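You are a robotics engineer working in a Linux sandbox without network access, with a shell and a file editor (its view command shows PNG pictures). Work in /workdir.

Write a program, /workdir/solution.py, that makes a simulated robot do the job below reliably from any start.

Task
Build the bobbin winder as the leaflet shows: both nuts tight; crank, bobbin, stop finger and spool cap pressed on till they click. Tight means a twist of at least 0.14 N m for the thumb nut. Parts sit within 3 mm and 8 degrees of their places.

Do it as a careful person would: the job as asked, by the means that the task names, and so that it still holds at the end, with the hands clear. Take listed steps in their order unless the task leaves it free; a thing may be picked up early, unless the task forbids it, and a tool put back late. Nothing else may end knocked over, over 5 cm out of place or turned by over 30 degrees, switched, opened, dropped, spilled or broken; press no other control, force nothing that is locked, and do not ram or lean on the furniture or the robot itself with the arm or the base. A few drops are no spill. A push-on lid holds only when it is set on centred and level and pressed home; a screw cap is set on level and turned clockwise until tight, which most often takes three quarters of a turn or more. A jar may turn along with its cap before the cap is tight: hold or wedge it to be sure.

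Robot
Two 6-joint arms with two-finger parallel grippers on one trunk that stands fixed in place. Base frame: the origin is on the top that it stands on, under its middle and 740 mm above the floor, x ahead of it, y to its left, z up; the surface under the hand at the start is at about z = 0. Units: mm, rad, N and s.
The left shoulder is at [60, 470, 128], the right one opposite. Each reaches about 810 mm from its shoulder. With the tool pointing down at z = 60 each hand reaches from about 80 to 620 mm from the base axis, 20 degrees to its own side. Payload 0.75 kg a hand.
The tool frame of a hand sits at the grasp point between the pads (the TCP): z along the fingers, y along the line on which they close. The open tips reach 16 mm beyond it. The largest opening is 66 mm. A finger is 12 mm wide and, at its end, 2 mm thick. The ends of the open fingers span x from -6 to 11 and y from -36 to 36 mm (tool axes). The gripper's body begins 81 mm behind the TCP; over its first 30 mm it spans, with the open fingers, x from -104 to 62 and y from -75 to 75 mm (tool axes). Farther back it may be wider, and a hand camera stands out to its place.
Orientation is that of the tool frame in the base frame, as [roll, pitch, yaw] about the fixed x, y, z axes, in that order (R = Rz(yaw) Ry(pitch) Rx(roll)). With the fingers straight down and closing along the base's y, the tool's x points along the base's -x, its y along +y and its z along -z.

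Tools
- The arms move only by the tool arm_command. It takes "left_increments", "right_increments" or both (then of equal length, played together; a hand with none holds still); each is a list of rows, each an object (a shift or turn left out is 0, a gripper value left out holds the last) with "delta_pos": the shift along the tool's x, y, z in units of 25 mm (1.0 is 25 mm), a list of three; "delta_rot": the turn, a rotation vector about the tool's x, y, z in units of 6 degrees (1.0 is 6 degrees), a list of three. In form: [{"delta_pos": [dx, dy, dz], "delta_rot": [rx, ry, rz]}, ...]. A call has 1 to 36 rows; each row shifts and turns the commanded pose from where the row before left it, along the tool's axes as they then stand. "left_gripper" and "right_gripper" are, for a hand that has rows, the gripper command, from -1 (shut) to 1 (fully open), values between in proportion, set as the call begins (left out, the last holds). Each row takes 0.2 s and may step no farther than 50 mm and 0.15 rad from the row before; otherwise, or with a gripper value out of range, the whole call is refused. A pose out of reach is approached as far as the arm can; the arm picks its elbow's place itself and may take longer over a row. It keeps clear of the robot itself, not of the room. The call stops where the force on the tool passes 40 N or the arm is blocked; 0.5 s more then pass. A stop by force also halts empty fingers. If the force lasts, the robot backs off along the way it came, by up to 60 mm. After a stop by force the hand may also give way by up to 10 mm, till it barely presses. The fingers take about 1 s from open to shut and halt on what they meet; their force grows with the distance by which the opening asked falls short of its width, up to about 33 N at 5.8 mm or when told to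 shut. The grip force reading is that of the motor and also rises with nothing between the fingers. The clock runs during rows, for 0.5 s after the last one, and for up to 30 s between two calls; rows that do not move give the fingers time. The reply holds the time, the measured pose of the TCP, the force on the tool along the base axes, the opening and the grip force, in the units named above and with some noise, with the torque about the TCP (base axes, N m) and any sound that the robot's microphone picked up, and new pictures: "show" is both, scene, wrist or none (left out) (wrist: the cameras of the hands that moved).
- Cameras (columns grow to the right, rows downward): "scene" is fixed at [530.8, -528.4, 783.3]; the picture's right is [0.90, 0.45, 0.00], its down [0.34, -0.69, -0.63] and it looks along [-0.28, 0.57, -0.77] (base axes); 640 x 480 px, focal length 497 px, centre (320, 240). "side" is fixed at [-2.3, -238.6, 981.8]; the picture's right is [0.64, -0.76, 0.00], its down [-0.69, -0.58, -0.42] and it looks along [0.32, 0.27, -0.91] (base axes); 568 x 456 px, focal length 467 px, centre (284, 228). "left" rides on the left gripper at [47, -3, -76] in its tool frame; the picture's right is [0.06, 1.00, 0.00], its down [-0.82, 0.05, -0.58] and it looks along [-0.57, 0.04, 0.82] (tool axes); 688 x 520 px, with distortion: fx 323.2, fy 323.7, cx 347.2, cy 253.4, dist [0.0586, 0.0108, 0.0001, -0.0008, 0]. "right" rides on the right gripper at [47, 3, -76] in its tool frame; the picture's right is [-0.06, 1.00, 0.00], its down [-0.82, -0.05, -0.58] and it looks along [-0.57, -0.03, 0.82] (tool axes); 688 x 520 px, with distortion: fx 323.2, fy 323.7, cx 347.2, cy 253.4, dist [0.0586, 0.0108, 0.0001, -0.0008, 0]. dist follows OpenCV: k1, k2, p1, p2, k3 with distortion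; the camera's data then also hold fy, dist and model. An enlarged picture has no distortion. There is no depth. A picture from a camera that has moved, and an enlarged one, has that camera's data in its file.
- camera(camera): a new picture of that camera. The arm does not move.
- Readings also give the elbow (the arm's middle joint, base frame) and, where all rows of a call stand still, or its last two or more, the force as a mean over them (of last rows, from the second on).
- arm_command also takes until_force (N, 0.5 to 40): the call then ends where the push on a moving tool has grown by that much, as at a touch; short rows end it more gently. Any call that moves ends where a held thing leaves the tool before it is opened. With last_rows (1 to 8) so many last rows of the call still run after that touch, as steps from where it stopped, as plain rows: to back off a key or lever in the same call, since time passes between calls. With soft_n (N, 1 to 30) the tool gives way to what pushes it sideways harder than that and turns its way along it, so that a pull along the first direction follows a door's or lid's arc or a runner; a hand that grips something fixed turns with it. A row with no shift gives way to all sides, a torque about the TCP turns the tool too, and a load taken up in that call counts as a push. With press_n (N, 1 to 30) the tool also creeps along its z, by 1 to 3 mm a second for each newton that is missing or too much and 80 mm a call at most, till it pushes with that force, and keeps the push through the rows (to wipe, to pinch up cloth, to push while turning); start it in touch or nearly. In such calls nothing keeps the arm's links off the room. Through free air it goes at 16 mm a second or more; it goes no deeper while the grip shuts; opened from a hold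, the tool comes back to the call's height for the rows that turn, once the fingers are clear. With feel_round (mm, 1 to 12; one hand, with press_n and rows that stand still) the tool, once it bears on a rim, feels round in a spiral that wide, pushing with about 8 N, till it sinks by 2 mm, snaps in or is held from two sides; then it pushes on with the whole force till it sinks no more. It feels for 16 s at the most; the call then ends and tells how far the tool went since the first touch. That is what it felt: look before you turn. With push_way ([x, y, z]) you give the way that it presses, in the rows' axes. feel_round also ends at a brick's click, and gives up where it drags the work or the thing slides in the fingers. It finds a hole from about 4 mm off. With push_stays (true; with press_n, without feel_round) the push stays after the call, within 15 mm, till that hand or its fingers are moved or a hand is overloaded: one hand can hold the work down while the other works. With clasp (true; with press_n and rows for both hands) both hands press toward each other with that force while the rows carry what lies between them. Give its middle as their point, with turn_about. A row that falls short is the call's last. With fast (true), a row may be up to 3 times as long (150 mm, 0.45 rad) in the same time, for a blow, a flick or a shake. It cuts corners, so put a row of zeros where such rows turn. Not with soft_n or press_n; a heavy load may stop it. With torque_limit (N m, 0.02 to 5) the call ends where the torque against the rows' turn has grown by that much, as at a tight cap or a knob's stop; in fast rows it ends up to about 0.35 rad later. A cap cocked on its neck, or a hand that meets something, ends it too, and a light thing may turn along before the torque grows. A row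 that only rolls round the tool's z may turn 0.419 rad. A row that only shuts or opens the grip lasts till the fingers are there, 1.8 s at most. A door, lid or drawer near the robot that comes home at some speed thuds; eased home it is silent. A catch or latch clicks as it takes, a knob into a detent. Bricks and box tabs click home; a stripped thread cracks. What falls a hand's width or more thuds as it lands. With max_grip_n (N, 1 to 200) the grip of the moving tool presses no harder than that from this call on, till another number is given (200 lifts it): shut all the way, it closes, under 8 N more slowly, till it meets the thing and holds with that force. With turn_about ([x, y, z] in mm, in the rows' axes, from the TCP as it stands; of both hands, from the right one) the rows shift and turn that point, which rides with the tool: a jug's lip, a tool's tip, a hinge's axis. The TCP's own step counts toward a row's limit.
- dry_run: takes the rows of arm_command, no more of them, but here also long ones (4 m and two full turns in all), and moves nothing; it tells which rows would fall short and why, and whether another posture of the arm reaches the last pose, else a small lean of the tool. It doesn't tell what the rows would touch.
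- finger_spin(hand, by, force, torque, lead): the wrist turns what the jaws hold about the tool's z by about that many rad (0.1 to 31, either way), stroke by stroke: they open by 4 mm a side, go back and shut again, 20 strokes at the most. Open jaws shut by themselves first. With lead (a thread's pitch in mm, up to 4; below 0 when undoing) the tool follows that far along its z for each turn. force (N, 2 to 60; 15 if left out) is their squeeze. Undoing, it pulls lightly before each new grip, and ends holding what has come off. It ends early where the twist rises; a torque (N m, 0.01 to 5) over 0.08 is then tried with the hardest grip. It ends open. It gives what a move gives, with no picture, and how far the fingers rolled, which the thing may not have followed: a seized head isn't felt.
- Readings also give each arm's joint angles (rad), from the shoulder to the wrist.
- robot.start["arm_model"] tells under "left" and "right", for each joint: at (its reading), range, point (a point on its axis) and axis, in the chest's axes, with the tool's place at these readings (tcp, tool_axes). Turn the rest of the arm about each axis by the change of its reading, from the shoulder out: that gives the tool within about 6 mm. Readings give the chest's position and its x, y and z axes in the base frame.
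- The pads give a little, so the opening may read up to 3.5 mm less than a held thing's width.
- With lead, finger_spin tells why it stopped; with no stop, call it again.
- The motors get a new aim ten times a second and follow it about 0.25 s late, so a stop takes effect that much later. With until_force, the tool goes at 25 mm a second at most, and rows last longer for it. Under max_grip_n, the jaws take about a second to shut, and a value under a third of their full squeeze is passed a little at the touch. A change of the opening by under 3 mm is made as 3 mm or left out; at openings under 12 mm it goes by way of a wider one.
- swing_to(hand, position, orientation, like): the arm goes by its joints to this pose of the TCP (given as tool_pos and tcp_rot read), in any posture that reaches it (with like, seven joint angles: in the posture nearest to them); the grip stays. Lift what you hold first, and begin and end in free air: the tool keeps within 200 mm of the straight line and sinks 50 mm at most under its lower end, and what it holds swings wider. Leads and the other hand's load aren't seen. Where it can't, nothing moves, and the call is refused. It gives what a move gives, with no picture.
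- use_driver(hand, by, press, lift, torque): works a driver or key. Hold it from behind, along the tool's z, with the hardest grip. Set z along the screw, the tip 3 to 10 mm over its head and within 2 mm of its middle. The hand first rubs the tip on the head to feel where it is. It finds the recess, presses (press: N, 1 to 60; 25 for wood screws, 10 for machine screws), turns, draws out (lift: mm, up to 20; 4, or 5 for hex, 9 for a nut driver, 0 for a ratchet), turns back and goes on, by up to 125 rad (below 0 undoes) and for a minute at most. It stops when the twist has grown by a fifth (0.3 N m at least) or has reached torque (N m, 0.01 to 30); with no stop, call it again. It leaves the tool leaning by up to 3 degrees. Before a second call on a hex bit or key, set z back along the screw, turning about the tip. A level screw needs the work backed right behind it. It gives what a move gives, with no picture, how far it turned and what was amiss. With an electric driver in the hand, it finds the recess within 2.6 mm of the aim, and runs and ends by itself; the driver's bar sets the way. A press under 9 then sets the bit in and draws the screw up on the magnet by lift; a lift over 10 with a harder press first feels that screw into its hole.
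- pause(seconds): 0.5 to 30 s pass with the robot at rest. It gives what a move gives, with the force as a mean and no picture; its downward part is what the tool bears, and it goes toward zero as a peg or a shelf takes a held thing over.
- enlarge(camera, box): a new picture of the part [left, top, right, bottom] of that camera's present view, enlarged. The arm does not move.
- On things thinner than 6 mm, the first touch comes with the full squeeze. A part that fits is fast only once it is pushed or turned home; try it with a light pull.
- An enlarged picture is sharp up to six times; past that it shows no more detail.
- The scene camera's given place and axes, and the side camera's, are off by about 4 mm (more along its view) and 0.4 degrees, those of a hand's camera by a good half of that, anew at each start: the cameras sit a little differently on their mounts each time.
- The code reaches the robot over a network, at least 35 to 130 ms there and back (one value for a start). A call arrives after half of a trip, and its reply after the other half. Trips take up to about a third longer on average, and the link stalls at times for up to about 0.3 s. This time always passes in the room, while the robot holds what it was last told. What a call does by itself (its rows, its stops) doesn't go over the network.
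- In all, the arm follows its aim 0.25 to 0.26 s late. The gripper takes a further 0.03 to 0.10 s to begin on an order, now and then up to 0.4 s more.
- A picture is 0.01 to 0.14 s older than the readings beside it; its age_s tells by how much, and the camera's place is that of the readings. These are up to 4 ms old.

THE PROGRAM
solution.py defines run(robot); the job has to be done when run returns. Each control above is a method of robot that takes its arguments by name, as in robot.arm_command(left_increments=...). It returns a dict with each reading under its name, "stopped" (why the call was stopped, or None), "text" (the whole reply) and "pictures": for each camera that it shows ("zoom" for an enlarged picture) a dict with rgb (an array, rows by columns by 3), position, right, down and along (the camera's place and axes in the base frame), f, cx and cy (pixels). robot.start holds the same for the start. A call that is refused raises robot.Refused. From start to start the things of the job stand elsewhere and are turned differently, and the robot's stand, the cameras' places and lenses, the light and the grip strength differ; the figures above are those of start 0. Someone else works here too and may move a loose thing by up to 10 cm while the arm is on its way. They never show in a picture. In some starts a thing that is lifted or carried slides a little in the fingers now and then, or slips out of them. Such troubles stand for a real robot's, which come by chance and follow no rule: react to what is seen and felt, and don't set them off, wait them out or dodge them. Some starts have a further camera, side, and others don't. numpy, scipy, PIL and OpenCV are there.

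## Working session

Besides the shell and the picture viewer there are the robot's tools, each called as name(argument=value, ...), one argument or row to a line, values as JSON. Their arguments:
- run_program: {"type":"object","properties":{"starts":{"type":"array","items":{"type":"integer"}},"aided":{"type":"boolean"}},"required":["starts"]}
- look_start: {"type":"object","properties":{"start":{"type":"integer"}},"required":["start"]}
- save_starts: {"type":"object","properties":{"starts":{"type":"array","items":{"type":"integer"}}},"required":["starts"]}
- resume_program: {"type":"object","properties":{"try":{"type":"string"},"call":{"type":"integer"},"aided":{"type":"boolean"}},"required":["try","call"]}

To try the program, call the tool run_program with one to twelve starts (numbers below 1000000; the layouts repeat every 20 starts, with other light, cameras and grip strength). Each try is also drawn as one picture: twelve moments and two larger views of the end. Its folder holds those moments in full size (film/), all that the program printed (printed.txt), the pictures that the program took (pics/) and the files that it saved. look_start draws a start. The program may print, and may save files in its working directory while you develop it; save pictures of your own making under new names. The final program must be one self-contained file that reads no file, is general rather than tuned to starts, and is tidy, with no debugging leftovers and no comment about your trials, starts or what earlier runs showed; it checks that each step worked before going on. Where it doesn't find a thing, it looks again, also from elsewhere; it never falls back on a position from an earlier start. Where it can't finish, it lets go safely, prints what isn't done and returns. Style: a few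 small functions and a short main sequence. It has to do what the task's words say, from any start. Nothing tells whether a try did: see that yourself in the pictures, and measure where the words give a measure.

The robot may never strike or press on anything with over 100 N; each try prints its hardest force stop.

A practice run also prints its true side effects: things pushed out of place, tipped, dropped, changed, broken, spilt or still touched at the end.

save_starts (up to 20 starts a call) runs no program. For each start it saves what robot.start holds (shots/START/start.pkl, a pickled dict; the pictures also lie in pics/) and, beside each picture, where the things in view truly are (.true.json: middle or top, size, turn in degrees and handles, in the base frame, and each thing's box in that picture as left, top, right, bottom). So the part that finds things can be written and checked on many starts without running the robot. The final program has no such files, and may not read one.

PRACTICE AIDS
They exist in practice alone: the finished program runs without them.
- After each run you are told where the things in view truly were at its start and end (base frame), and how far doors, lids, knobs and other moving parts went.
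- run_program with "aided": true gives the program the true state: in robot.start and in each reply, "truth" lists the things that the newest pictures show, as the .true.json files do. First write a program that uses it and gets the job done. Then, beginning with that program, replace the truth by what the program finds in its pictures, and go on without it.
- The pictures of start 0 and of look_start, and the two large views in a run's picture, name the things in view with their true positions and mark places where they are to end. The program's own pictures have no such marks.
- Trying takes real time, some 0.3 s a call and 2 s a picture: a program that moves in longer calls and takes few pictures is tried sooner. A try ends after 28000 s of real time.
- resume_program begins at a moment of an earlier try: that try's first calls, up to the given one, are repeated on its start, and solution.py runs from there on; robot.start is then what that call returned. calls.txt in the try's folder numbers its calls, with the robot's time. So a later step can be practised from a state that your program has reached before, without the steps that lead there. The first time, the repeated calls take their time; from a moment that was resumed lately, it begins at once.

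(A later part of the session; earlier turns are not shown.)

```bash
cd /workdir; cat src/80_work.py
```

```text
# ------------------------------------------------------------------ measuring closely


class Bench:
    """The robot, and what is known of the things on the table."""

    def __init__(self, robot):
        self.robot, self.arms = robot, [Arm(robot, side) for side in ("right", "left")]
        self.parts, self.base, self.leaflet = kit(), None, None
        plate, guide, pin, felt = (self.parts[k] for k in (4, 10, 11, 12))
        self.rests = [Rest("bridge rest", PLATE_REST, (plate, 0, 12)),
                      Rest("pin rest", PIN_REST, (pin, 52.3, 8), (guide, 0, 8), (felt, -52.3, 18))]

    def things(self, *without):
        """Everything that stands in the way, as pairs of shape and pose."""
        parts = [(part.shape, self.base @ part.seat if part.fitted else part.T)
                 for part in self.parts if part not in without and (part.fitted or part.T is not None)]
        rests = [(rest.shape, rest.T) for rest in self.rests if rest.T is not None]
        return [(FIXTURES, np.eye(4)), (LEAFLET, self.leaflet), (BASE, self.base), *rests, *parts]


def around(part, T, margin):
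    return np.vstack([apply(T, part.points) + (x, y, 0) for x in (-margin, margin) for y in (-margin, margin)])


def sight_part(bench, arm, part):
    """Measures closely where a part lies under the hand."""
    view = arm.zoom(arm.look(), around(part, part.T, 12))
    others = [thing for thing in bench.things(part)[3:] if norm(thing[1][:2, 3] - part.T[:2, 3]) < 70]

    def edges(view, T):
        return view.edges(part.shape, T, 0.5, others)

    is_round = not part.yaws and not part.lying
    turns = [0] if is_round else np.linspace(-3, 3, 7) / norm(part.points, axis=1).max()
    guesses = [nudged(part.T, np.r_[0, 0, z, 0, 0, turn]) for z in (-3, 0, 3) for turn in turns]
    T, score = best_match([view], edges, guesses, 12)
    free = leeway(2, 3 if part.lying else (0.5, 0.5, 3 * bool(part.yaws)))
    fit = fit_edges([view], edges, T, free, (1, 0.5, 0.25, 0.12))
    log('  seen', bench.robot.n, gap(fit.T, part.T) * DEG, 'score %.2f share %.2f' % (score, fit.share)); save(f'{bench.robot.n:04d}_seen', view, [edges(view, fit.T)[::2]]); rec('seen', part.name, view, fit.T)  #dev
    if score < 0.35 or fit.share < 0.5:
        part.lose(part.T[:3, 3])
        if part.rest:
            part.rest.place(None)
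        raise Trouble(f"the {part.name} is not where it was")
    part.T = fit.T


def sight_held(arm, part, wide):
    """Measures the part's pose in the hand afresh: it may have slid or swung between the pads."""
    T, axes, pinch = arm.hand @ part.held, arm.hand[:3, :3], apply(arm.hand, TIP - (0, 0, 5))
    view = arm.zoom(wide, around(part, T, 2))

    def edges(view, T):
        return view.edges(part.shape, T, 0.4)

    swings = [nudged(T, np.r_[x * axes[:, 0], turn * axes[:, 1]], pinch)
              for x in (-3, 0, 3) for turn in np.linspace(-0.24, 0.24, 9)]
    free = np.kron(np.eye(2), axes) @ leeway((1, 0.5, 0.7), (0.5, 1.5, bool(part.yaws)))
    kept, slid = (fit_edges([view], edges, guess, free, (1, 0.5, 0.25, 0.12), pinch)
                  for guess in (T, best_match([view], edges, swings, 7, 0.6, axes.T[1:])[0]))
    fit = slid if slid.share > kept.share + 0.03 else kept
    log('  held', arm.robot.n, gap(inv(arm.hand) @ fit.T, part.held) * DEG, 'tilt %.1f share %.2f %.2f' % (tilt_of(fit.T) * 57.3, kept.share, slid.share), 'pinch', apply(inv(arm.hand) @ fit.T, part.hold[:3])); save(f'{arm.robot.n:04d}_held', view, [edges(view, fit.T)[::2]]); rec('held', part.name, view, fit.T, hand=arm.hand, guess=T)  #dev
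    part.held = inv(arm.hand) @ fit.T


def base_edges(bench, *hiding):
    """The edges of the base and what is fitted to it, as a function of view and pose."""
    shapes = [(BASE, np.eye(4))] + [(part.shape, part.seat) for part in bench.parts if part.fitted]

    def edges(view, T):
        placed = [(shape, T @ seat) for shape, seat in shapes]
        solid = [*hiding, (BASE[1:], placed[0][1])] + placed[1:]
        return np.vstack([view.edges(shape, at, 0.7, [s for s in solid if s[1] is not at])
                          for shape, at in placed])
    return edges


def sight_base(bench, arm, wide, spot, *hiding):
    """The base's pose as this hand's camera sees it round a spot in the base's frame."""
    spot, edges = apply(bench.base, spot), base_edges(bench, *hiding)
    box = np.array([(x, y, z) for x in (-32, 32) for y in (-32, 32) for z in (-25, 0)])
    view = arm.zoom(wide, spot + box)
    fit = fit_edges([view, wide], edges, bench.base, leeway(3, 0.5), (2, 1, 0.5, 0.25, 0.15), spot)
    if fit.share < 0.58:
        turns = [nudged(bench.base, np.r_[0, 0, 0, 0, 0, turn], spot) for turn in np.linspace(-0.1, 0.1, 9)]
        guess = best_match([wide], edges, turns, 16, 1)[0]
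        fit = max(fit, fit_edges([view, wide], edges, guess, leeway(3, 0.5), (1, 0.5, 0.25, 0.15), spot),
                  key=lambda fit: fit.share)
    log('  base', bench.robot.n, np.r_[apply(fit.T @ inv(bench.base), spot) - spot, gap(fit.T, bench.base)[3:]] * DEG, 'share %.2f' % fit.share); save(f'{bench.robot.n:04d}_base', view, [edges(view, fit.T)[::2]])  #dev
    if fit.share < 0.45:
        raise Trouble("the base is not where it was")
    shift = spot - apply(fit.T @ inv(bench.base), spot)
    bench.base = nudged(bench.base, np.r_[-shift[:2], 0, 0, 0, wrap(yaw_of(fit.T) - yaw_of(bench.base))], spot)
    return fit.T, view


def sight_mate(bench, part, base, view, *hiding):
    """How far the tip of a loose shaft or pin that the part goes on stands off its place."""
    below = [other for other in bench.parts if other.fitted and norm((other.seat - part.seat)[:2, 3]) < 1]
    mate = max(below, key=lambda other: other.top, default=None)
    if mate is None:
        return np.eye(4)
    T = base @ mate.seat

    def edges(view, at):
        rows = view.edges(mate.shape, at, 0.2, hiding)
        return rows[rows[:, 2] > T[2, 3] + mate.points[:, 2].max() - 10]

    guess = best_match([view], edges, [T], 4 if mate.shape is PIN else 1, 0.25)[0]
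    fit = fit_edges([view], edges, guess, leeway((1, 1, 0.1)), (0.5, 0.25, 0.12))
    log('  mate', mate.name, gap(fit.T, T)[:3], 'share %.2f' % fit.share); save(f'{bench.robot.n:04d}_mate', view, [edges(view, fit.T)[::2]])  #dev
    return fit.T @ inv(T) if fit.share > 0.5 else np.eye(4)


def sight_seated(bench, arm, part):
    """Looks at a part that was let go on its mate. Gives its seat and its step from there."""
    wide = arm.look()
    base = sight_base(bench, arm, wide, part.seat[:3, 3], (part.shape, bench.base @ part.seat))[0]
    seat = base @ part.seat
    view = arm.zoom(wide, np.vstack([around(part, lifted(seat, z), 4) for z in (0, min(part.lead, 25))]))
    others = [(BASE[1:], base)] + [(other.shape, base @ other.seat) for other in bench.parts if other.fitted]

    def edges(view, T):
        return view.edges(part.shape, T, 0.4, others)

    guesses = [lifted(seat, z) for z in np.arange(-1, part.lead + 2, 0.7)]
    guess, score = best_match([view], edges, guesses, 0.8)
    free = leeway((0.5, 0.5, 2), (1, 1, 4 * bool(part.yaws)))
    fit = fit_edges([view], edges, guess, free, (1, 0.5, 0.25, 0.12))
    log('  inspect', bench.robot.n, gap(fit.T, seat) * DEG, 'score %.2f share %.2f' % (score, fit.share)); save(f'{bench.robot.n:04d}_insp', view, [edges(view, fit.T)[::2]]); part.shape is NUT or rec('insp', part.name, view, fit.T, seat=seat)  #dev
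    return seat, gap(fit.T, seat) if score > 0.3 and fit.share > 0.45 else None

# ------------------------------------------------------------------ taking and putting


def pick(bench, part, plan):
    """Takes a part up."""
    arm, width = plan.arm, part.hold[3]
    make_way(bench, arm)
    arm.grip(opening(width))
    tips = apply(part.T @ plan.grasp, TIP)[2]
    rise = max(apply(part.T, part.points)[:, 2].max() - tips + 12, 30)
    travel(arm, lifted(part.T @ plan.grasp, rise), bench.things())
    sight_part(bench, arm, part)
    T = part.T @ plan.grasp
    arm.go(lifted(T, rise - 6), lifted(T, 14), pace=8)
    arm.hover(T, TIP, 6, 0.9)
    arm.sink(T[2, 3], firmest=3)
    arm.rest()
    arm.grip(0, part.force)
    log('  grasp', gap(arm.hand, T) * DEG, 'width', arm.width)  #dev
    if not holding(arm, part):
        raise Trouble(f"the fingers missed the {part.name}")
    held = inv(arm.hand) @ part.T
    part.held, part.rest = pose((0, -apply(held @ plan.grasp, TIP)[1], 0)) @ held, None
    arm.rise(22, 5)


def holding(arm, part):
    return -4 < arm.width - part.hold[3] < 1.5


def set_down(bench, part, plan):
    """Puts the held part on the free place that the plan names."""
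    arm, width = plan.arm, part.hold[3]
    travel(arm, lifted(plan.goal @ inv(part.held), 25), bench.things(part), apply(part.held, part.points))
    sight_held(arm, part, arm.look())
    T = plan.goal @ inv(part.held)
    arm.hover(T, TIP, 6, 2)
    arm.sink(T[2, 3] - 5, firmest=3.5)
    log('  set down', gap(arm.hand @ part.held, plan.goal) * DEG, arm.force)  #dev
    placed = pose(gap(arm.hand @ part.held, plan.goal)[:3] * (1, 1, 0)) @ plan.goal
    arm.rest()
    arm.grip(opening(width))
    part.T, part.held, part.moves = placed, None, part.moves + 1


def line_up(bench, part, plan):
    """Carries the part to where the camera sees both it and its seat, then over the seat. Gives
    the hand's pose with the part seated."""
    arm, things, load = plan.arm, bench.things(part), apply(part.held, part.points)
    T = lifted(bench.base @ plan.goal @ inv(part.held), part.lead + 12)
    aside = min(norm(part.points[:, :2], axis=1).max(), 27) + 8
    beside = pose(-aside * unit(T[:3, 0] * (1, 1, 0))) @ T
    points = apply(beside, np.vstack([load, hand_cloud(arm.width)]))
    beside = within_reach(arm, lifted(beside, max(Relief(things, 6).depth(points) + 8, 0)))
    travel(arm, beside, things, load)
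    wide = arm.look()
    sight_held(arm, part, wide)
    in_hand = part.shape, arm.hand @ part.held
    base, view = sight_base(bench, arm, wide, (*part.seat[:2, 3], part.entry), in_hand)
    seated = sight_mate(bench, part, base, view, in_hand) @ base @ plan.goal @ inv(part.held)
    arm.go(lifted(seated, max(beside[2, 3] - seated[2, 3], part.lead + 14)), pace=8)
    return seated


def engage(arm, part, seated, feel):
    """Starts the part on its mate, if asked feeling for it, and tells whether it went on."""
    entry, foot = lifted(seated, part.lead), part.held[:3, 3]
    def st(tag): log('  ', tag, arm.robot.n, np.r_[apply(arm.hand, foot) - apply(entry, foot), gap(arm.hand, entry)[3:]] * DEG, 'F', arm.force, 'w', arm.width)  #dev
    engage.st = st  #dev
    arm.hover(entry, foot, 5, 0.45)
    went = arm.sink(entry[2, 3] - 4.5, 1.8)
    st('engage %s' % went)  #dev
    if feel and not went:
        arm.send([arm.aim], may_stop=True, press_n=5, feel_round=3, push_way=(-arm.hand[2, :3]).tolist())
        went = arm.hand[2, 3] < entry[2, 3] - 2.7
        st('felt %s' % went)  #dev
    return went


def put_on(bench, part, plan):
    """Gets the held part onto its mate, down as far as it goes, and lets it go."""
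    arm = plan.arm
    arm.clicked = False
    for attempt in range(6):
        seated = line_up(bench, part, plan)
        if engage(arm, part, seated, attempt >= 2):
            break
        arm.rise(14, 4)
        arm.sync()
    else:
        raise Trouble(f"the {part.name} would not go on")
    if part.shape is NUT:
        arm.rest()
        arm.roll(WIND - arm.q[5], 0.2, torque_limit=0.05)
    else:
        arm.go(lifted(seated, -1), pace=4, free=False)
        engage.st('down lead %.1f' % part.lead)  #dev
    arm.rest()
    arm.grip(part.width + 6 if part.shape is NUT else opening(part.width))
    part.free = True

# ------------------------------------------------------------------ making fast


def straddle(arm, T, point):
    """Brings the hand down, turned as it is, till one of its points is at the origin of T."""
    goal = pose(T[:3, 3] - apply(arm.hand, point)) @ arm.hand
    arm.go(lifted(goal, max(arm.hand[2, 3] - goal[2, 3], 14)), lifted(goal, 14), pace=8)
    arm.hover(goal, point, 5, 0.7)
    arm.sink(goal[2, 3], firmest=3)


def turn_nut(arm, part, T, home):
    """Gives the nut at T one stroke of the wrist, or with the hardest grip the last twist if it
    is nearly home. Tells whether it met resistance."""
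    level = hand_at((0, 0, 0), yaw_of(arm.hand) + np.pi)
    arm.go(pose(arm.hand[:3, 3], level[:3, :3]))
    straddle(arm, lifted(T, 5.7), TIP - (1.7 * (not home), 0, 0))
    arm.grip(0, 200 if home else 15)
    if arm.width < part.width - 4:
        raise Trouble("the fingers missed the nut")
    arm.rest()
    tight = tighten(arm) if home else False
    stopped = tight or arm.roll(WIND - arm.q[5], 0.2, torque_limit=0.05)
    log('   stroke', arm.robot.n, apply(arm.hand, (1.0, 0, 16.2)) - T[:3, 3], 'q6 %.2f' % arm.q[5], arm.force, arm.twist, arm.width, stopped)  #dev
    arm.grip(part.width + 6)
    return stopped, tight


def tighten(arm):
    """Turns slowly on till the pads slip, and tells whether the twist was enough."""
    twists = []
    for _ in range(6):
        arm.roll(0.07, 0.025)
        twists.append(arm.twist)
    log('   tighten', arm.robot.n, twists, arm.width)  #dev
    arm.roll(-0.015)
    return sorted(twists)[-2] > TIGHT


def push_home(arm, part, T):
    """Presses the part at T down with the tips of the half shut fingers."""
    width, top = part.face
    arm.grip(width)
    straddle(arm, lifted(T, top), TIP + (np.clip(-30 * arm.hand[2, 0], -4, 4), 0, 0))
    arm.press(36 if part.clicks else 12)
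    arm.rest()


def make_fast(bench, arm, part):
    """Works on a part that is on its mate till it is home. Tells whether it is on there at all."""
    stopped = tight = False
    for _ in range(22 if part.shape is NUT else 5):
        if part.shape is NUT and arm.width < part.width + 3:
            arm.grip(part.width + 6)
        arm.rise(part.top + 24 - arm.tips[2] + 6 * (part.shape is NUT))
        if part.shape is NUT and not tight:
            arm.roll(-WIND * (not stopped) - arm.q[5])
        arm.sync()
        if part.shape is not NUT and arm.width < part.width:
            arm.grip(opening(part.width))
        seat, step = sight_seated(bench, arm, part)
        if step is None:
            return False
        if step[2] < 2.2 and (tight if part.shape is NUT else arm.clicked or not part.clicks):
            return True
        if part.shape is NUT:
            stopped, tight = turn_nut(arm, part, lifted(seat, max(step[2], 0)), stopped and not tight)
        else:
            push_home(arm, part, lifted(seat, max(step[2], 0)))
    raise Failure(f"the {part.name} did not go home")

# ------------------------------------------------------------------ the job


def fetch(bench, part):
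    """Takes the part to its mate, or to a place from which it can be taken there."""
    find(bench, part)
    plan = choose_plan(bench, part)
    log('PLAN', part.name, plan.arm.side, bench.robot.n, 'seated' if plan.seated else plan.goal[:3, 3], 'yaw %.0f %.0f lean %.0f' % ((yaw_of(part.T @ plan.grasp) * 57.3 + 180) % 360, (yaw_of(plan.goal @ plan.grasp) * 57.3 + 180) % 360, 180 - tilt_of(plan.grasp) * 57.3))  #dev
    part.arm, part.free = plan.arm, False
    pick(bench, part, plan)
    (put_on if plan.seated else set_down)(bench, part, plan)


def put_away(bench, part):
    """Stands a part that the hand still holds on the table."""
    part.arm.rise(25, 4)
    part.arm.sync()
    plan = standing_plan(bench, part, part.arm, inv(part.held), Room(bench, part))
    if plan is None:
        raise Failure(f"there is no place to put the {part.name} down")
    set_down(bench, part, plan)


def follow_up(bench, part):
    """Sees to a part that the hand has let go, missed or lost."""
    arm, tips = part.arm, part.arm.tips
    arm.rest()
    if part.held is not None and norm((bench.base @ part.seat @ inv(part.held) @ pose(TIP))[:2, 3] - tips[:2]) < 40:
        part.fitted = make_fast(bench, arm, part)
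    if not part.fitted:
        arm.grip(max(arm.width, opening(part.width)))
        arm.rise(40)
        if part.held is not None:
            part.lose(tips)
    part.arm = part.held = None


def build_in(bench, part):
    """Brings a part to its place and makes it fast there, starting anew after any trouble."""
    for _ in range(24):
        try:
            if part.arm is None:
                fetch(bench, part)
            elif part.held is not None and not part.free and holding(part.arm, part):
                put_away(bench, part)
            else:
                follow_up(bench, part)
        except Trouble as trouble:
            print(f"{part.name}: {trouble}")
            log('TROUBLE', bench.robot.n, trouble, part.arm and (part.arm.tips, part.arm.width))  #dev
        if part.fitted:
            return
    raise Failure(f"the {part.name} could not be fitted")


def withdraw(bench):
    """Opens the hands and takes them clear of the work."""
    for arm in bench.arms:
        if not arm.parked:
            arm.rise(30)
            park(arm, UNKNOWN if bench.base is None else bench.things() + UNKNOWN)


def run(robot):
    robot = Counted(robot)  #dev
    bench = Bench(robot)
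    bench = resumed(robot) or bench  #dev
    try:
      if bench.base is None:  #dev
        for arm in bench.arms:
            park(arm)
        bench.base, bench.leaflet = calibrate(bench.arms)
        survey(bench)
        checkpoint(bench, 'found')  #dev
      if True:  #dev
        for part in bench.parts:
            if part.fitted: continue  #dev
            build_in(bench, part)
            checkpoint(bench, str(bench.parts.index(part)))  #dev
    except (Trouble, Failure, robot.Refused) as failure:
        print("Stopped:", failure)
        log('FAILED', failure)  #dev
        print("Not done:", ", ".join(part.name for part in bench.parts if not part.fitted))
    withdraw(bench)
    log('END', robot.clock)  #dev
```

```bash
cd /workdir; cat src/60_calib.py src/75_find.py
```

```text
# ------------------------------------------------------------------ learning the arms' errors

# Of the six joints' readings, and of the place and tilt of the arm's foot.
LIKELY_ERRORS = np.array([0.025, 0.012, 0.015, 0.06, 0.035, 0.04, 5, 3, 0.7, 0.003, 0.003])


def tints(view):
    """The picture's colours as shares of the table's colour."""
    rgb = cv2.GaussianBlur(view.rgb, (0, 0), 0.8)
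    some = rgb[::4, ::4][~view.blind[::4, ::4]]
    light = some.sum(1)
    return rgb / np.median(some[light > 0.75 * np.percentile(light, 70)], axis=0)


def spot_base(view):
    """A first pose of the base from its green patch, or None."""
    r, g, b = np.moveaxis(tints(view), -1, 0)
    green = ((g > 1.2 * r + 0.01) & (g > 0.92 * b) & (g < 0.8) & ~view.blind).astype(np.uint8)
    patches = [view.on_level(c[:, 0], 14)[:, :2].astype(np.float32)
               for c in cv2.findContours(green, cv2.RETR_EXTERNAL, cv2.CHAIN_APPROX_NONE)[0]]
    patches = [p for p in patches if 60 < p[:, 0].mean() < 460 and abs(p[:, 1].mean()) < 300]
    patch = max(patches, key=cv2.contourArea, default=None)
    if patch is None or cv2.contourArea(patch) < 4000:
        return None
    centre, size, angle = cv2.minAreaRect(patch)
    return upright(*centre, 0, (np.radians(angle) + np.pi / 2 * (size[0] < size[1])) % np.pi - np.pi / 2)


def fit_base(view, guesses, scales):
    """The best fit of the bare base to a view whose camera may be far off."""
    fits = []
    for T in guesses:
        T = fit_edges([view], lambda v, T: v.edges(BASE[:1], T, 2), T, leeway(10, 4), scales, view.eye).T
        fits.append(fit_edges([view], lambda v, T: v.edges(BASE, T, 1), T, leeway(5, 2),
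                              (2, 1.5, 1, 0.5, 0.3), view.eye))
    return max(fits, key=lambda fit: fit.share)


def reconcile(arms, sights, base):
    """Sets the arms' errors so that all sights agree on one base, and gives its pose."""
    def placed(p):
        for arm, errors in zip(arms, p[3:].reshape(2, -1) * LIKELY_ERRORS):
            arm.offsets = errors[:6]
            arm.root = nudged(np.eye(4), np.r_[errors[6:], 0], arm.shoulder)
        return upright(p[0], p[1], 0, p[2])

    def misses(p):
        T = placed(p)
        return np.concatenate([p[3:]] + [weight @ gap(arm.chain(read + arm.offsets)[0] @ arm.mount, T @ seen)
                                         for arm, read, seen, weight in sights])

    start = np.r_[base[:2, 3], yaw_of(base), np.zeros(2 * len(LIKELY_ERRORS))]
    return placed(least_squares(misses, start, x_scale="jac", loss="soft_l1", f_scale=2).x)


def sight_of(arm, view, fit):
    """What a view of the base tells about the arm. The view is then in the base's frame."""
    view.T, spread = inv(fit.T) @ view.T, fit.spread + leeway(0.5, 0.1) ** 2
    SIGHTS.append((arm.side, arm.read, view.T, fit.spread, fit.share, arm.mount))  #dev
    return arm, arm.read, view.T, np.linalg.cholesky(np.linalg.inv(spread)).T


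def find_leaflet(views):
    """The pose of the leaflet behind the base, and how well its border matches there."""
    corners = np.array([(133, -210, 266), (0, -210, 0), (0, 210, 0), (133, 210, 266)], float)
    border = np.vstack([segment(a, b, 6) for a, b in zip(corners, corners[1:])])

    def edges(view, T):
        rows = moved(T, border)
        return rows[view.sees(rows[:, :3])]

    guesses = [upright(x, y, 0, yaw) for x in (230, 260, 290) for y in range(-90, 91, 30)
               for yaw in np.linspace(-0.1, 0.1, 11)]
    return best_match(views, edges, guesses, 15, 3)


UNKNOWN = [(FIXTURES + [block(250, 0, 400, 700, 0, 95)], np.eye(4))]


def park(arm, things=UNKNOWN):
    arm.sync()
    travel(arm, hand_at((300, 380 * arm.sign, 170), 0), things)


def first_sight(arm):
    """Looks for the base from high above till its whole shape fits."""
    spots = [(250, 0), (150, 0), (350, 0), (250, 120 * arm.sign)] * 3
    target, yaw = spots.pop(0), 0.0
    for _ in range(10):
        arm.go(arm.viewpoint(np.r_[target, 16], 340, yaw, 0.1, -0.4 * arm.sign))
        view = arm.look()
        guess = spot_base(view)
        if guess is not None:
            fit = fit_base(view, [guess, guess @ upright(0, 0, 0, np.pi)], (6, 4, 3))
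            if fit.share > 0.68:
                return view, fit
        if guess is None or norm(guess[:2, 3] - target) < 15:
            target = spots.pop(0)
        else:
            target, yaw = guess[:2, 3], yaw_of(guess)
    raise Failure("the base was not found")


def calibrate(arms):
    """Finds the base and the leaflet, and by looking from several postures the arms' errors."""
    sights, leaflets = [], []
    for arm in arms:
        view, fit = first_sight(arm)
        sights.append(sight_of(arm, view, fit))
        views, base = [view], reconcile(arms, sights, fit.T)
        for distance, yaw, lean, roll in ((210, 0, -0.1, 0.1), (230, 0.9, -0.45, 0), (290, 1.6, -0.55, 0),
                                          (220, 1.2, 0, 0), (220, -0.5, -0.1, 0.3), (200, 0.2, 0.1, 0)):
            T = arm.viewpoint(apply(base, (0, 0, 16)), distance, -yaw * arm.sign, lean, -roll * arm.sign)
            if arm.posture(T) is not None:
                arm.go(T)
                view = arm.look()
                fit = fit_base(view, [base], (4, 3))
                if fit.share > 0.68:
                    sights.append(sight_of(arm, view, fit))
                    views.append(view)
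                    base = reconcile(arms, sights, base)
        leaflets.append(find_leaflet(views))
        park(arm)
    return base, base @ max(leaflets, key=lambda found: found[1])[0]

# ------------------------------------------------------------------ finding the parts

Suspect = namedtuple("Suspect", "thing shape attitude")
TABLE = np.stack(np.meshgrid(np.arange(-70, 580, CELL), np.arange(-600, 600, CELL), 0.0), -1)[:, :, 0]
# Fingertips, yaw and lean of the left hand for views that cover its half of the table.
SURVEY = [((300, 510, 220), 0), ((260, 210, 260), 0.8), ((100, 110, 260), 0), ((260, 110, 260), 1.57),
          ((260, 160, 260), 0)]


def attitudes(part):
    """The ways in which a part may rest on the table."""
    if part.shape is CRANK:
        return [pose((0, 0, 9.5), Rotation.from_euler("xy", (roll, 0.08)).as_matrix())
                for roll in (1.54, -1.54)] + [np.eye(4)]
    return [np.eye(4)]


def suspects(bench):
    """All that is still to be found, in each attitude."""
    found = [Suspect(rest, rest.laden(), np.eye(4)) for rest in bench.rests
             if rest.T is None and any(part.rest for part, _, _ in rest.loads)]
    lost = {id(part.shape): part for part in bench.parts[::-1]
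            if part.T is None and not part.rest and not part.fitted}
    return found + [Suspect(part, part.shape, T) for part in lost.values() for T in attitudes(part)]


def hidden_table(view, things, margin):
    """The cells of the table that these things hide from the camera."""
    mask = np.zeros(TABLE.shape[:2], np.uint8)
    for shape, T in things:
        for solid in shape:
            sight = apply(T, cloud([solid], 12)) - view.eye
            flat = view.eye[:2] + sight[:, :2] * view.eye[2] / np.maximum(-sight[:, 2:], 40)
            cells = ((flat - TABLE[0, 0, :2]) / CELL).round().astype(np.int32)
            cv2.fillConvexPoly(mask, cv2.convexHull(cells), 1)
    return cv2.dilate(mask, np.ones((2 * int(margin / CELL) + 1,) * 2)) > 0


def patches(view, things):
    """The outlines on the table of what the picture shows besides the known things."""
    shade = cv2.GaussianBlur(np.log(view.rgb + 25), (0, 0), 1.2)
    slope = np.hypot(cv2.Sobel(shade, -1, 1, 0), cv2.Sobel(shade, -1, 0, 1)).max(2) / 8
    near = norm(TABLE - view.eye, axis=2) < min(1.6 * view.eye[2], 500)
    busy = (view.sample(slope, view.pixels(TABLE)) > 0.03) & view.sees(TABLE) & near
    busy = (busy & ~hidden_table(view, things, 7)).astype(np.uint8)
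    busy = cv2.morphologyEx(busy, cv2.MORPH_CLOSE, np.ones((3, 3)))
    outlines = cv2.findContours(busy, cv2.RETR_EXTERNAL, cv2.CHAIN_APPROX_NONE)[0]
    outlines = [TABLE[line[:, 0, 1], line[:, 0, 0], :2].astype(np.float32) for line in outlines]
    outlines = [line for line in outlines if min(cv2.minAreaRect(line)[1]) > 9]
    return sorted(outlines, key=len, reverse=True)


def paints(view):
    """The paint that each pixel shows."""
    r, g, b = np.moveaxis(np.log(tints(view) + 0.03), -1, 0)
    return np.select([r - g > 0.4, b - r > 0.4, g - b > 0.2, g < -1.1, g > 0.1],
                     [RED, BLUE, YELLOW, DARK, PLAIN | YELLOW], PLAIN)


def silhouette(view, shape, T):
    mask = np.zeros(view.blind.shape, np.uint8)
    for solid in shape:
        for span in zip(solid.profile, solid.profile[1:]):
            pixels = view.pixels(apply(T, cloud([solid._replace(profile=span)], 4)))
            cv2.fillConvexPoly(mask, cv2.convexHull(pixels.round().astype(np.int32)), 1)
    return mask


def blemish(view, painted, suspect, T):
    """How much speaks against a suspect at T: strange paint on it, its paint round it, or
    that the picture does not show it whole."""
    inside = silhouette(view, suspect.shape, T)
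    rim = cv2.dilate(inside, np.ones((7, 7))) > cv2.dilate(inside, np.ones((3, 3)))
    own = suspect.thing.paints
    strange = ((painted & own == 0) & (inside > 0)).sum() / max(inside.sum(), 1)
    spilt = ((painted & own > 0) & (painted & PLAIN == 0) & rim).sum() / max(rim.sum(), 1)
    hidden = 1 - view.sees(apply(T, cloud(suspect.shape))).mean()
    allowed = 0.02 if own & PLAIN else 0.2
    return 2 * max(strange - allowed, 0) + max(spilt - 0.1, 0) + 2 * max(hidden - 0.05, 0)


def match(view, patch, suspect):
    """The suspect's likeliest pose in a patch, and how well its edges match there."""
    points = apply(suspect.attitude, cloud(suspect.shape))
    middle, radius = cv2.minEnclosingCircle(points[:, :2].astype(np.float32))
    centre, extent = cv2.minEnclosingCircle(patch)
    if not 0.55 * radius < extent < radius + 70:
        return suspect.attitude, 0
    centre = view.on_level(view.pixels(np.r_[centre, 0]), points[:, 2].mean())[0]
    reach = abs(extent - radius) + 8
    turns = any(solid.x or solid.hx for solid in suspect.shape) or abs(suspect.attitude[2, 2]) < 0.99
    step = max(reach / (12 if turns else 25), radius / 30, 1)
    yaws = np.linspace(0, 2 * np.pi, int(2.5 * radius / step) if turns else 1, False)
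    start = pose((-middle[0], -middle[1], 0)) @ suspect.attitude

    def edges(view, T):
        return view.edges(suspect.shape, T, max(radius / 25, 0.7))

    T = best_match([view], edges, [upright(*centre[:2], 0, yaw) @ start for yaw in yaws], reach, step)[0]
    pivot, found = apply(T @ inv(start), (0, 0, 0)), []
    for turn in [0, np.pi] if radius > 60 else [0]:
        guess = best_match([view], edges, [nudged(T, np.r_[0, 0, 0, 0, 0, turn], pivot)], step, step / 2)[0]
        fit = fit_edges([view], edges, guess, leeway((3, 3, 1.5), (0.5, 0.5, 5 * turns)),
                        (step, step / 2, 0.5, 0.3), pivot)
        found.append(best_match([view], edges, [fit.T], 0, 0.5))
    return max(found, key=lambda pair: pair[1])


def identify(bench, wide, painted, view, patch):
    """Tells which missing thing a patch shows, if any, and notes its place."""
    taken, best = Relief(bench.things(), 0), (0.5, None, None)
    for suspect in suspects(bench):
        T, score = match(view, patch, suspect)
        if score > best[0] and taken.depth(apply(T, cloud(suspect.shape)).mean(0)[None]) < 0:
            log('    suspect', suspect.thing.name, '%.2f %.2f' % (score, blemish(wide, painted, suspect, T)), T[:3, 3]) if VERBOSE else 0  #dev
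            best = max(best, (score - blemish(wide, painted, suspect, T), suspect.thing, T), key=lambda found: found[0])
    if best[1]:
        best[1].place(best[2])
        log('  found', best[1].name, '%.2f' % best[0], best[2][:3, 3], 'tilt %.0f' % (tilt_of(best[2]) * 57.3))  #dev


def search(bench, arm):
    """Looks for the missing things among what the hand's camera shows."""
    wide, tried = arm.look(), []
    rec('survey', arm.side, wide, bench.base)  #dev
    painted = paints(wide)
    while suspects(bench) and len(tried) < 20:
        fresh = [patch for patch in patches(wide, bench.things())
                 if all(norm(patch.mean(0) - place) > 6 for place in tried)]
        if not fresh:
            return
        tried.append(fresh[0].mean(0))
        corners = (fresh[0][:, None] + 12 * np.array(CORNERS)).reshape(-1, 2)
        view = arm.zoom(wide, np.c_[corners, np.zeros(len(corners))])
        rec('patch', arm.side, view, None, patch=fresh[0])  #dev
        identify(bench, wide, painted, view, fresh[0])


def make_way(bench, arm):
    """Gets the other arm out of this one's way, and this one's fingers clear of things."""
    for other in bench.arms:
        if other is not arm and not other.parked:
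            park(other, bench.things())
    points = apply(arm.hand, np.vstack([hand_cloud(width) for width in (0, 22, 44, 66)]))
    depth = Relief(bench.things(), 4).depth(points)
    if depth > -4:
        arm.rise(depth + 8, 10)
    arm.sync()


def look_from(bench, arm, poses):
    """Searches from one pose after the other for as long as something is missing."""
    things = bench.things() + UNKNOWN
    relief, points = Relief(things, 12), hand_cloud(66)
    for T in poses:
        if suspects(bench) and arm.posture(T) is not None and relief.depth(apply(T, points)) < -10:
            make_way(bench, arm)
            if arm.width < 60:
                arm.grip(66)
            travel(arm, T, things)
            search(bench, arm)


def survey(bench, turn=0.0):
    """Searches the whole table."""
    for arm in bench.arms:
        look_from(bench, arm, [hand_at((x, y * arm.sign, z - 80 * abs(turn)), (yaw + turn) * arm.sign, 0.5)
                               for (x, y, z), yaw in SURVEY])


def find(bench, part):
    """Makes sure that the part's place is known: searches where it was last, then all over."""
    if part.T is None and part.last is not None:
        spot = part.last * (1, 1, 0)
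        arm = min(bench.arms, key=lambda arm: norm(arm.shoulder - spot))
        ways = [[arm.viewpoint(spot, 270, yaw * arm.sign, lean) for lean in (0.4, 0.1, -0.2, -0.5, 0.7)]
                for yaw in (0, -1.57, 1.57, -0.8, 0.8, -2.4)]
        ways = [[T for T in way if arm.posture(T) is not None][:1] for way in ways]
        look_from(bench, arm, sum(ways, [])[:4])
    for turn in (0, 0.6, -0.6):
        if part.T is None:
            survey(bench, turn)
    if part.T is None:
        raise Failure(f"the {part.name} was not found")
```

```bash
cd /workdir; cat dev/fake.py dev/build.py dev/hooks.py dev/m_none.py dev/ed.py; cat dev/lib.py; ls dev runs | head -100
```

```text
"""Smoke test: runs solution.py's code on a kinematic stand-in with the pictures' results made up."""
exec(open('dev/lib.py').read())
exec(open('dev/hooks.py').read().split('def log')[0])
import builtins
def checkpoint(*a,**k): pass
class Fake:
    Refused=KeyError
    def __init__(s,b): s.start=pickle.load(open('shots/0/start.pkl','rb')); s.b=b; s.T={a.side:inv(a.root)@a.chain(a.read)[0] for a in b.arms}; s.w=dict(left=66,right=66); s.q={a.side:a.read for a in b.arms}; s.n=0; s.clock=0; s.text=''
    def out(s,stopped=None):
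        s.n+=1; o=dict(stopped=stopped,text=s.text,pictures=dict(s.start['pictures'])); s.text=''
        for a in s.b.arms:
            T=s.T[a.side]; s.q[a.side]=a.solve(a.root@T,s.q[a.side])
            o.update({a.side+k:v for k,v in{'_width':s.w[a.side],'_ft_force':[0,0,0],'_ft_torque':[0,0,.3],'_tcp_rot':Rotation.from_matrix(T[:3,:3]).as_euler('xyz'),'_tool_pos':T[:3,3],'_joint angles':np.insert(s.q[a.side],2,0)}.items()})
        return o
    def arm_command(s,**k):
        for a in s.b.arms:
            for r in k.get(a.side+'_increments',[]):
                s.T[a.side]=s.T[a.side]@pose(np.array(r.get('delta_pos',(0,0,0)))*25,np.array(r['delta_rot'])*np.radians(6)); s.q[a.side]=a.solve(a.root@s.T[a.side],s.q[a.side]); s.clock+=.2
            if a.side+'_gripper' in k:
                s.w[a.side]=(k[a.side+'_gripper']+1)*33
                if s.w[a.side]<1: s.w[a.side]=next((p.hold[3]-1 for p in s.b.parts if p.arm is a),0)
        s.clock+=.5
        return s.out('torque' if 'torque_limit' in k else None)
    def swing_to(s,hand,position,orientation,like): s.T[hand]=pose(position,Rotation.from_euler('xyz',orientation).as_matrix()); return s.out()
Arm.lag=lambda s,q,way: np.zeros(6)
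Arm.look=lambda s: s.rest()
_press=Arm.press
def press(s,f): s.clicked=True
Arm.press=press
def sight_part(*a): pass
def sight_held(*a): pass
def sight_base(b,*a): return b.base,None
def sight_mate(*a): return np.eye(4)
def sight_seated(b,arm,p): return b.base@p.seat,np.zeros(6)
def log(*a):
    if a[0] in('TROUBLE',) or a[0]=='PLAN' and (a[4] is not 'seated' or not a[5].endswith('lean 0')): print('   ',*a)
for d in sys.argv[1:]:
    b=load_cp(d+'/cp_cal.pkl'); b.robot=Fake(b); b.leaflet=b.base@upright(262,0)
    exec(open('dev/t_leaf.py').read().split('if __name')[0].split('import json')[1].join(['import json','']),globals()); b.leaflet=b.base@find_leaflet(calviews(d)[:7])[0]
    for p,T in zip(b.parts,pickle.load(open(d+'/found.pkl','rb'))): p.T=T; p.arm=p.held=p.last=None
    for r in b.rests: part,x,z=r.loads[0]; r.T=part.T@pose((-x,0,-z))
    for p in b.parts:
        if p.T is None: p.T=upright(*next(t for t in TRUTH[int(d[-2:])%20] if t['name']==p.name)['centre'][:2])
    for a in b.arms: a.robot=b.robot; a.aim=a.read
    t=time.time(); print(d)
    try:
        for p in b.parts: build_in(b,p)
    except Failure as e: print('FAIL',e)
    withdraw(b); print('  calls',b.robot.n,'clock %.0f'%b.robot.clock,'cpu %.0f'%(time.time()-t),flush=True)
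"""python3 dev/build.py [devmain.py ...]: concatenates src (+ hooks + dev mains) into solution.py; lines ending in #dev are dropped from the final build"""
import glob,sys,re
s=''.join(open(f).read() for f in sorted(glob.glob('/workdir/src/*.py')))
if sys.argv[1:]: s+='\n'+open('/workdir/dev/hooks.py').read()+''.join('\n'+open(f).read() for f in sys.argv[1:])+open('/workdir/dev/guard.py').read()
else: s=re.sub(r'.*#dev\n','',s)
compile(s,'solution.py','exec'); open('/workdir/solution.py','w').write(s); print(len(s.split('\n')),'lines')
# dev only: call counting, tracing, checkpoints
import pickle, time, os, sys
np.set_printoptions(precision=2, suppress=True, linewidth=220)
DEG=np.array([1,1,1,57.3,57.3,57.3])
class Counted:
    def __init__(s,robot,n=0): s.__dict__.update(r=robot,n=n,start=robot.start,Refused=robot.Refused,truth={},clock=0); s.keep(robot.start)
    def keep(s,out):
        for t in out.get('truth',[]): s.truth[t['name']]=t
        s.clock=out.get('clock',s.clock)
    def __getattr__(s,k):
        f=getattr(s.r,k)
        def g(**kw):
            s.n+=1; out=f(**kw); s.keep(out)
            if out.get('stopped') or k in('finger_spin',) or 'hear' in out.get('text','') or 'sound' in out.get('text',''): log('   call',s.n,k,'|',' / '.join(l for l in out['text'].split('\n') if not l.startswith(('left_','right_','chest'))))
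            return out
        return g
def log(*a):
    with open('log.txt','a') as f: print(*a,file=f)
def overlay(view,rowsets,scale=1,box=None,gamma=.8):
    im=(255*np.clip(view.rgb/190,0,1)**gamma).astype(np.uint8)[...,::-1].copy()
    im[view.blind,0]=np.minimum(im[view.blind,0].astype(int)+40,255)
    for rows,col in zip(rowsets,[(255,0,255),(0,255,255),(255,255,0),(0,0,255)]*9):
        for p in view.pixels(rows[:,:3]): cv2.circle(im,tuple((p*16).astype(int)),11,col,-1,cv2.LINE_AA,4)
    return im
def checkpoint(b,tag,**extra):
    b.extra=extra
    import types; m=sys.modules['devmod']=types.ModuleType('devmod')
    for k,v in list(globals().items()):
        if isinstance(v,type) and v.__module__ in(__name__,'devmod'): v.__module__='devmod'; setattr(m,k,v)
    r=b.robot
    for o in(b,*b.arms): o.robot=None
    for a in b.arms: a.reply={k:v for k,v in a.reply.items() if k!='pictures'}
    pickle.dump((b,r.n),open(f'cp_{tag}.pkl','wb')); log('CHECKPOINT',tag,r.n,'clock',r.clock,time.strftime('%X'),'cpu %.0f'%time.process_time())
    for o in(b,*b.arms): o.robot=r
def restore(robot,path):
    class U(pickle.Unpickler):
        def find_class(s,m,n): return globals()[n] if m=='devmod' else super().find_class(m,n)
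    b,n=U(open(path,'rb')).load(); r=robot; r.n=n
    for o in(b,*b.arms): o.robot=r
    for p,new in zip(b.parts,kit()): p.__dict__.update({k:v for k,v in new.__dict__.items() if k not in('T','fitted','moves','rest','last','arm','held','free') or not hasattr(p,k)})
    for x,sh in zip(b.rests,(PLATE_REST,PIN_REST)): x.shape=sh
    return b
def save(name,view,rowsets): cv2.imwrite(f'{name}.jpg',overlay(view,rowsets))
def rec(tag,name,view,T,**k):
    d=dict(view.__dict__); d['rgb']=cv2.imencode('.png',np.clip(d['rgb']*.8,0,255).astype(np.uint8))[1]; d['blind']=np.packbits(d['blind']); d['grains']={}
    pickle.dump((tag,name,d,T,k),open('rec.pkl','ab'))
def truth_pose(t):
    c=np.array(t['centre']); T=upright(c[0],c[1],t['foot_top_z'][0],np.radians(t['yaw']))
    if t['name']=='stop finger': T=T@upright(0,8.5,0,-np.pi/2)
    if t['name']=='crank': T=upright(*c[:2],0,np.radians(t['yaw']))@(pose((-15.5,14.5,9),(np.pi/2,0,0)) if t['tilt']>45 else pose((-15.5,0,0)))
    return T
JL=[]; SIGHTS=[]
VERBOSE=0
def resumed(robot):
    log('START',time.strftime('%X'))
    path=open('/workdir/dev/resume.txt').read().strip()
    return restore(robot,path) if path and robot.start['clock']>0 else None
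def sub(f,a,b,n=1):
    f='/workdir/src/'+next(x for x in __import__('os').listdir('/workdir/src') if x.startswith(f)) if '/' not in f else f
    s=open(f).read(); assert s.count(a)==n or n==0,(f,a,s.count(a)); open(f,'w').write(s.replace(a,b))
def between(f,a,b,new):
    f='/workdir/src/'+next(x for x in __import__('os').listdir('/workdir/src') if x.startswith(f))
    s=open(f).read(); i=s.index(a); j=s.index(b,i+1) if b else len(s); open(f,'w').write(s[:i]+new+s[j:])
import glob as _g, sys, pickle, os, time
for _f in sorted(_g.glob('/workdir/src/*.py')): exec(compile(open(_f).read(),_f,'exec'))
np.set_printoptions(precision=2, suppress=True, linewidth=200)
DEG=np.array([1,1,1,57.3,57.3,57.3])
def overlay(view,rowsets,scale=1,box=None,gamma=.8):
    im=(255*np.clip(view.rgb/190,0,1)**gamma).astype(np.uint8)[...,::-1].copy()
    im[view.blind,0]=np.minimum(im[view.blind,0].astype(int)+50,255)
    o=np.zeros(2)
    if box is not None: im=im[max(box[1],0):box[3],max(box[0],0):box[2]]; o=np.maximum(box[:2],0)
    im=cv2.resize(im,None,fx=scale,fy=scale,interpolation=cv2.INTER_CUBIC)
    for rows,col in zip(rowsets,[(255,0,255),(0,255,255),(255,255,0),(0,0,255)]*9):
        for p in view.pixels(rows[:,:3]): cv2.circle(im,tuple((((p-o+.5)*scale-.5)*16).astype(int)),11,col,-1,cv2.LINE_AA,4)
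    return im

def log(*a): print(*a)
def rec(*a,**k): pass
def save(*a,**k): pass
JL=[]; SIGHTS=[]
def recs(f):
    with open(f,'rb') as h:
        while True:
            try: tag,name,d,T,k=pickle.load(h)
            except EOFError: return
            v=View.__new__(View); v.__dict__.update(d)
            if v.rgb.ndim<3: v.rgb=cv2.imdecode(v.rgb,1).astype(np.float32)/.8; v.blind=np.unpackbits(v.blind)[:v.size.prod()].reshape(v.size[::-1])>0
            v.rgb=v.rgb.astype(np.float32); yield tag,name,v,T,k
TRUTH=pickle.load(open('/workdir/dev/truth20.pkl','rb'))
def load_cp(path):
    class U(pickle.Unpickler):
        def find_class(s,m,n): return globals()[n] if m=='devmod' else super().find_class(m,n)
    b=U(open(path,'rb')).load()[0]
    for p,new in zip(b.parts,kit()): p.__dict__.update({k:v for k,v in new.__dict__.items() if k not in('T','fitted','moves','rest')})
    for r,sh in zip(b.rests,(PLATE_REST,PIN_REST)): r.shape=sh
    return b
def sheet(tiles,cols,w=172,out='/tmp/m.png',labels=None):
    h=w*520//688; tiles=[cv2.resize(t,(w,h),interpolation=cv2.INTER_AREA) for t in tiles]
    for t,l in zip(tiles,labels or []): cv2.putText(t,str(l),(2,11),0,.38,(255,0,255),1)
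    while len(tiles)%cols: tiles.append(tiles[0]*0)
    cv2.imwrite(out,np.vstack([np.hstack(tiles[i:i+cols]) for i in range(0,len(tiles),cols)]))
VERBOSE=0
dev:
__pycache__
an1.py
an2.py
an3.py
basefit.py
build.py
calan.py
calan2.py
calan3.py
calan4.py
calan5.py
calan6.py
cover.py
ed.py
eng.py
fake.py
fingfit.py
guard.py
hooks.py
kin.py
lib.py
m_collect.py
m_find.py
m_j.py
m_none.py
m_nut.py
m_nut2.py
m_one.py
m_side.py
m_two.py
mini.py
mont.py
ortho.py
partfit.py
partfit2.py
resume.txt
ringfit.py
sag.py
sag2.py
sag3.py
sag4.py
stitch.py
t_feat.py
t_find.py
t_leaf.py
t_match.py
t_show.py
t_stat.py
truth20.pkl

runs:
002_start0
003_start0
004_start0
005_start0
006_start0
007_start0
008_start0
009_start0
010_start0
010_start10
010_start5
011_start0
011_start5
012_start0
013_start0
014_start0
015_start0
016_start0
017_start0
018_start0
019_start0
020_start0
021_start0
022_start0
023_start0
024_start0
025_start0
026_start0
027_start0
028_start0
028_start1
028_start2
029_start20
029_start21
029_start22
029_start23
029_start24
029_start25
029_start26
029_start27
029_start28
029_start29
030_start30
030_start31
030_start32
030_start33
030_start34
030_start35
```

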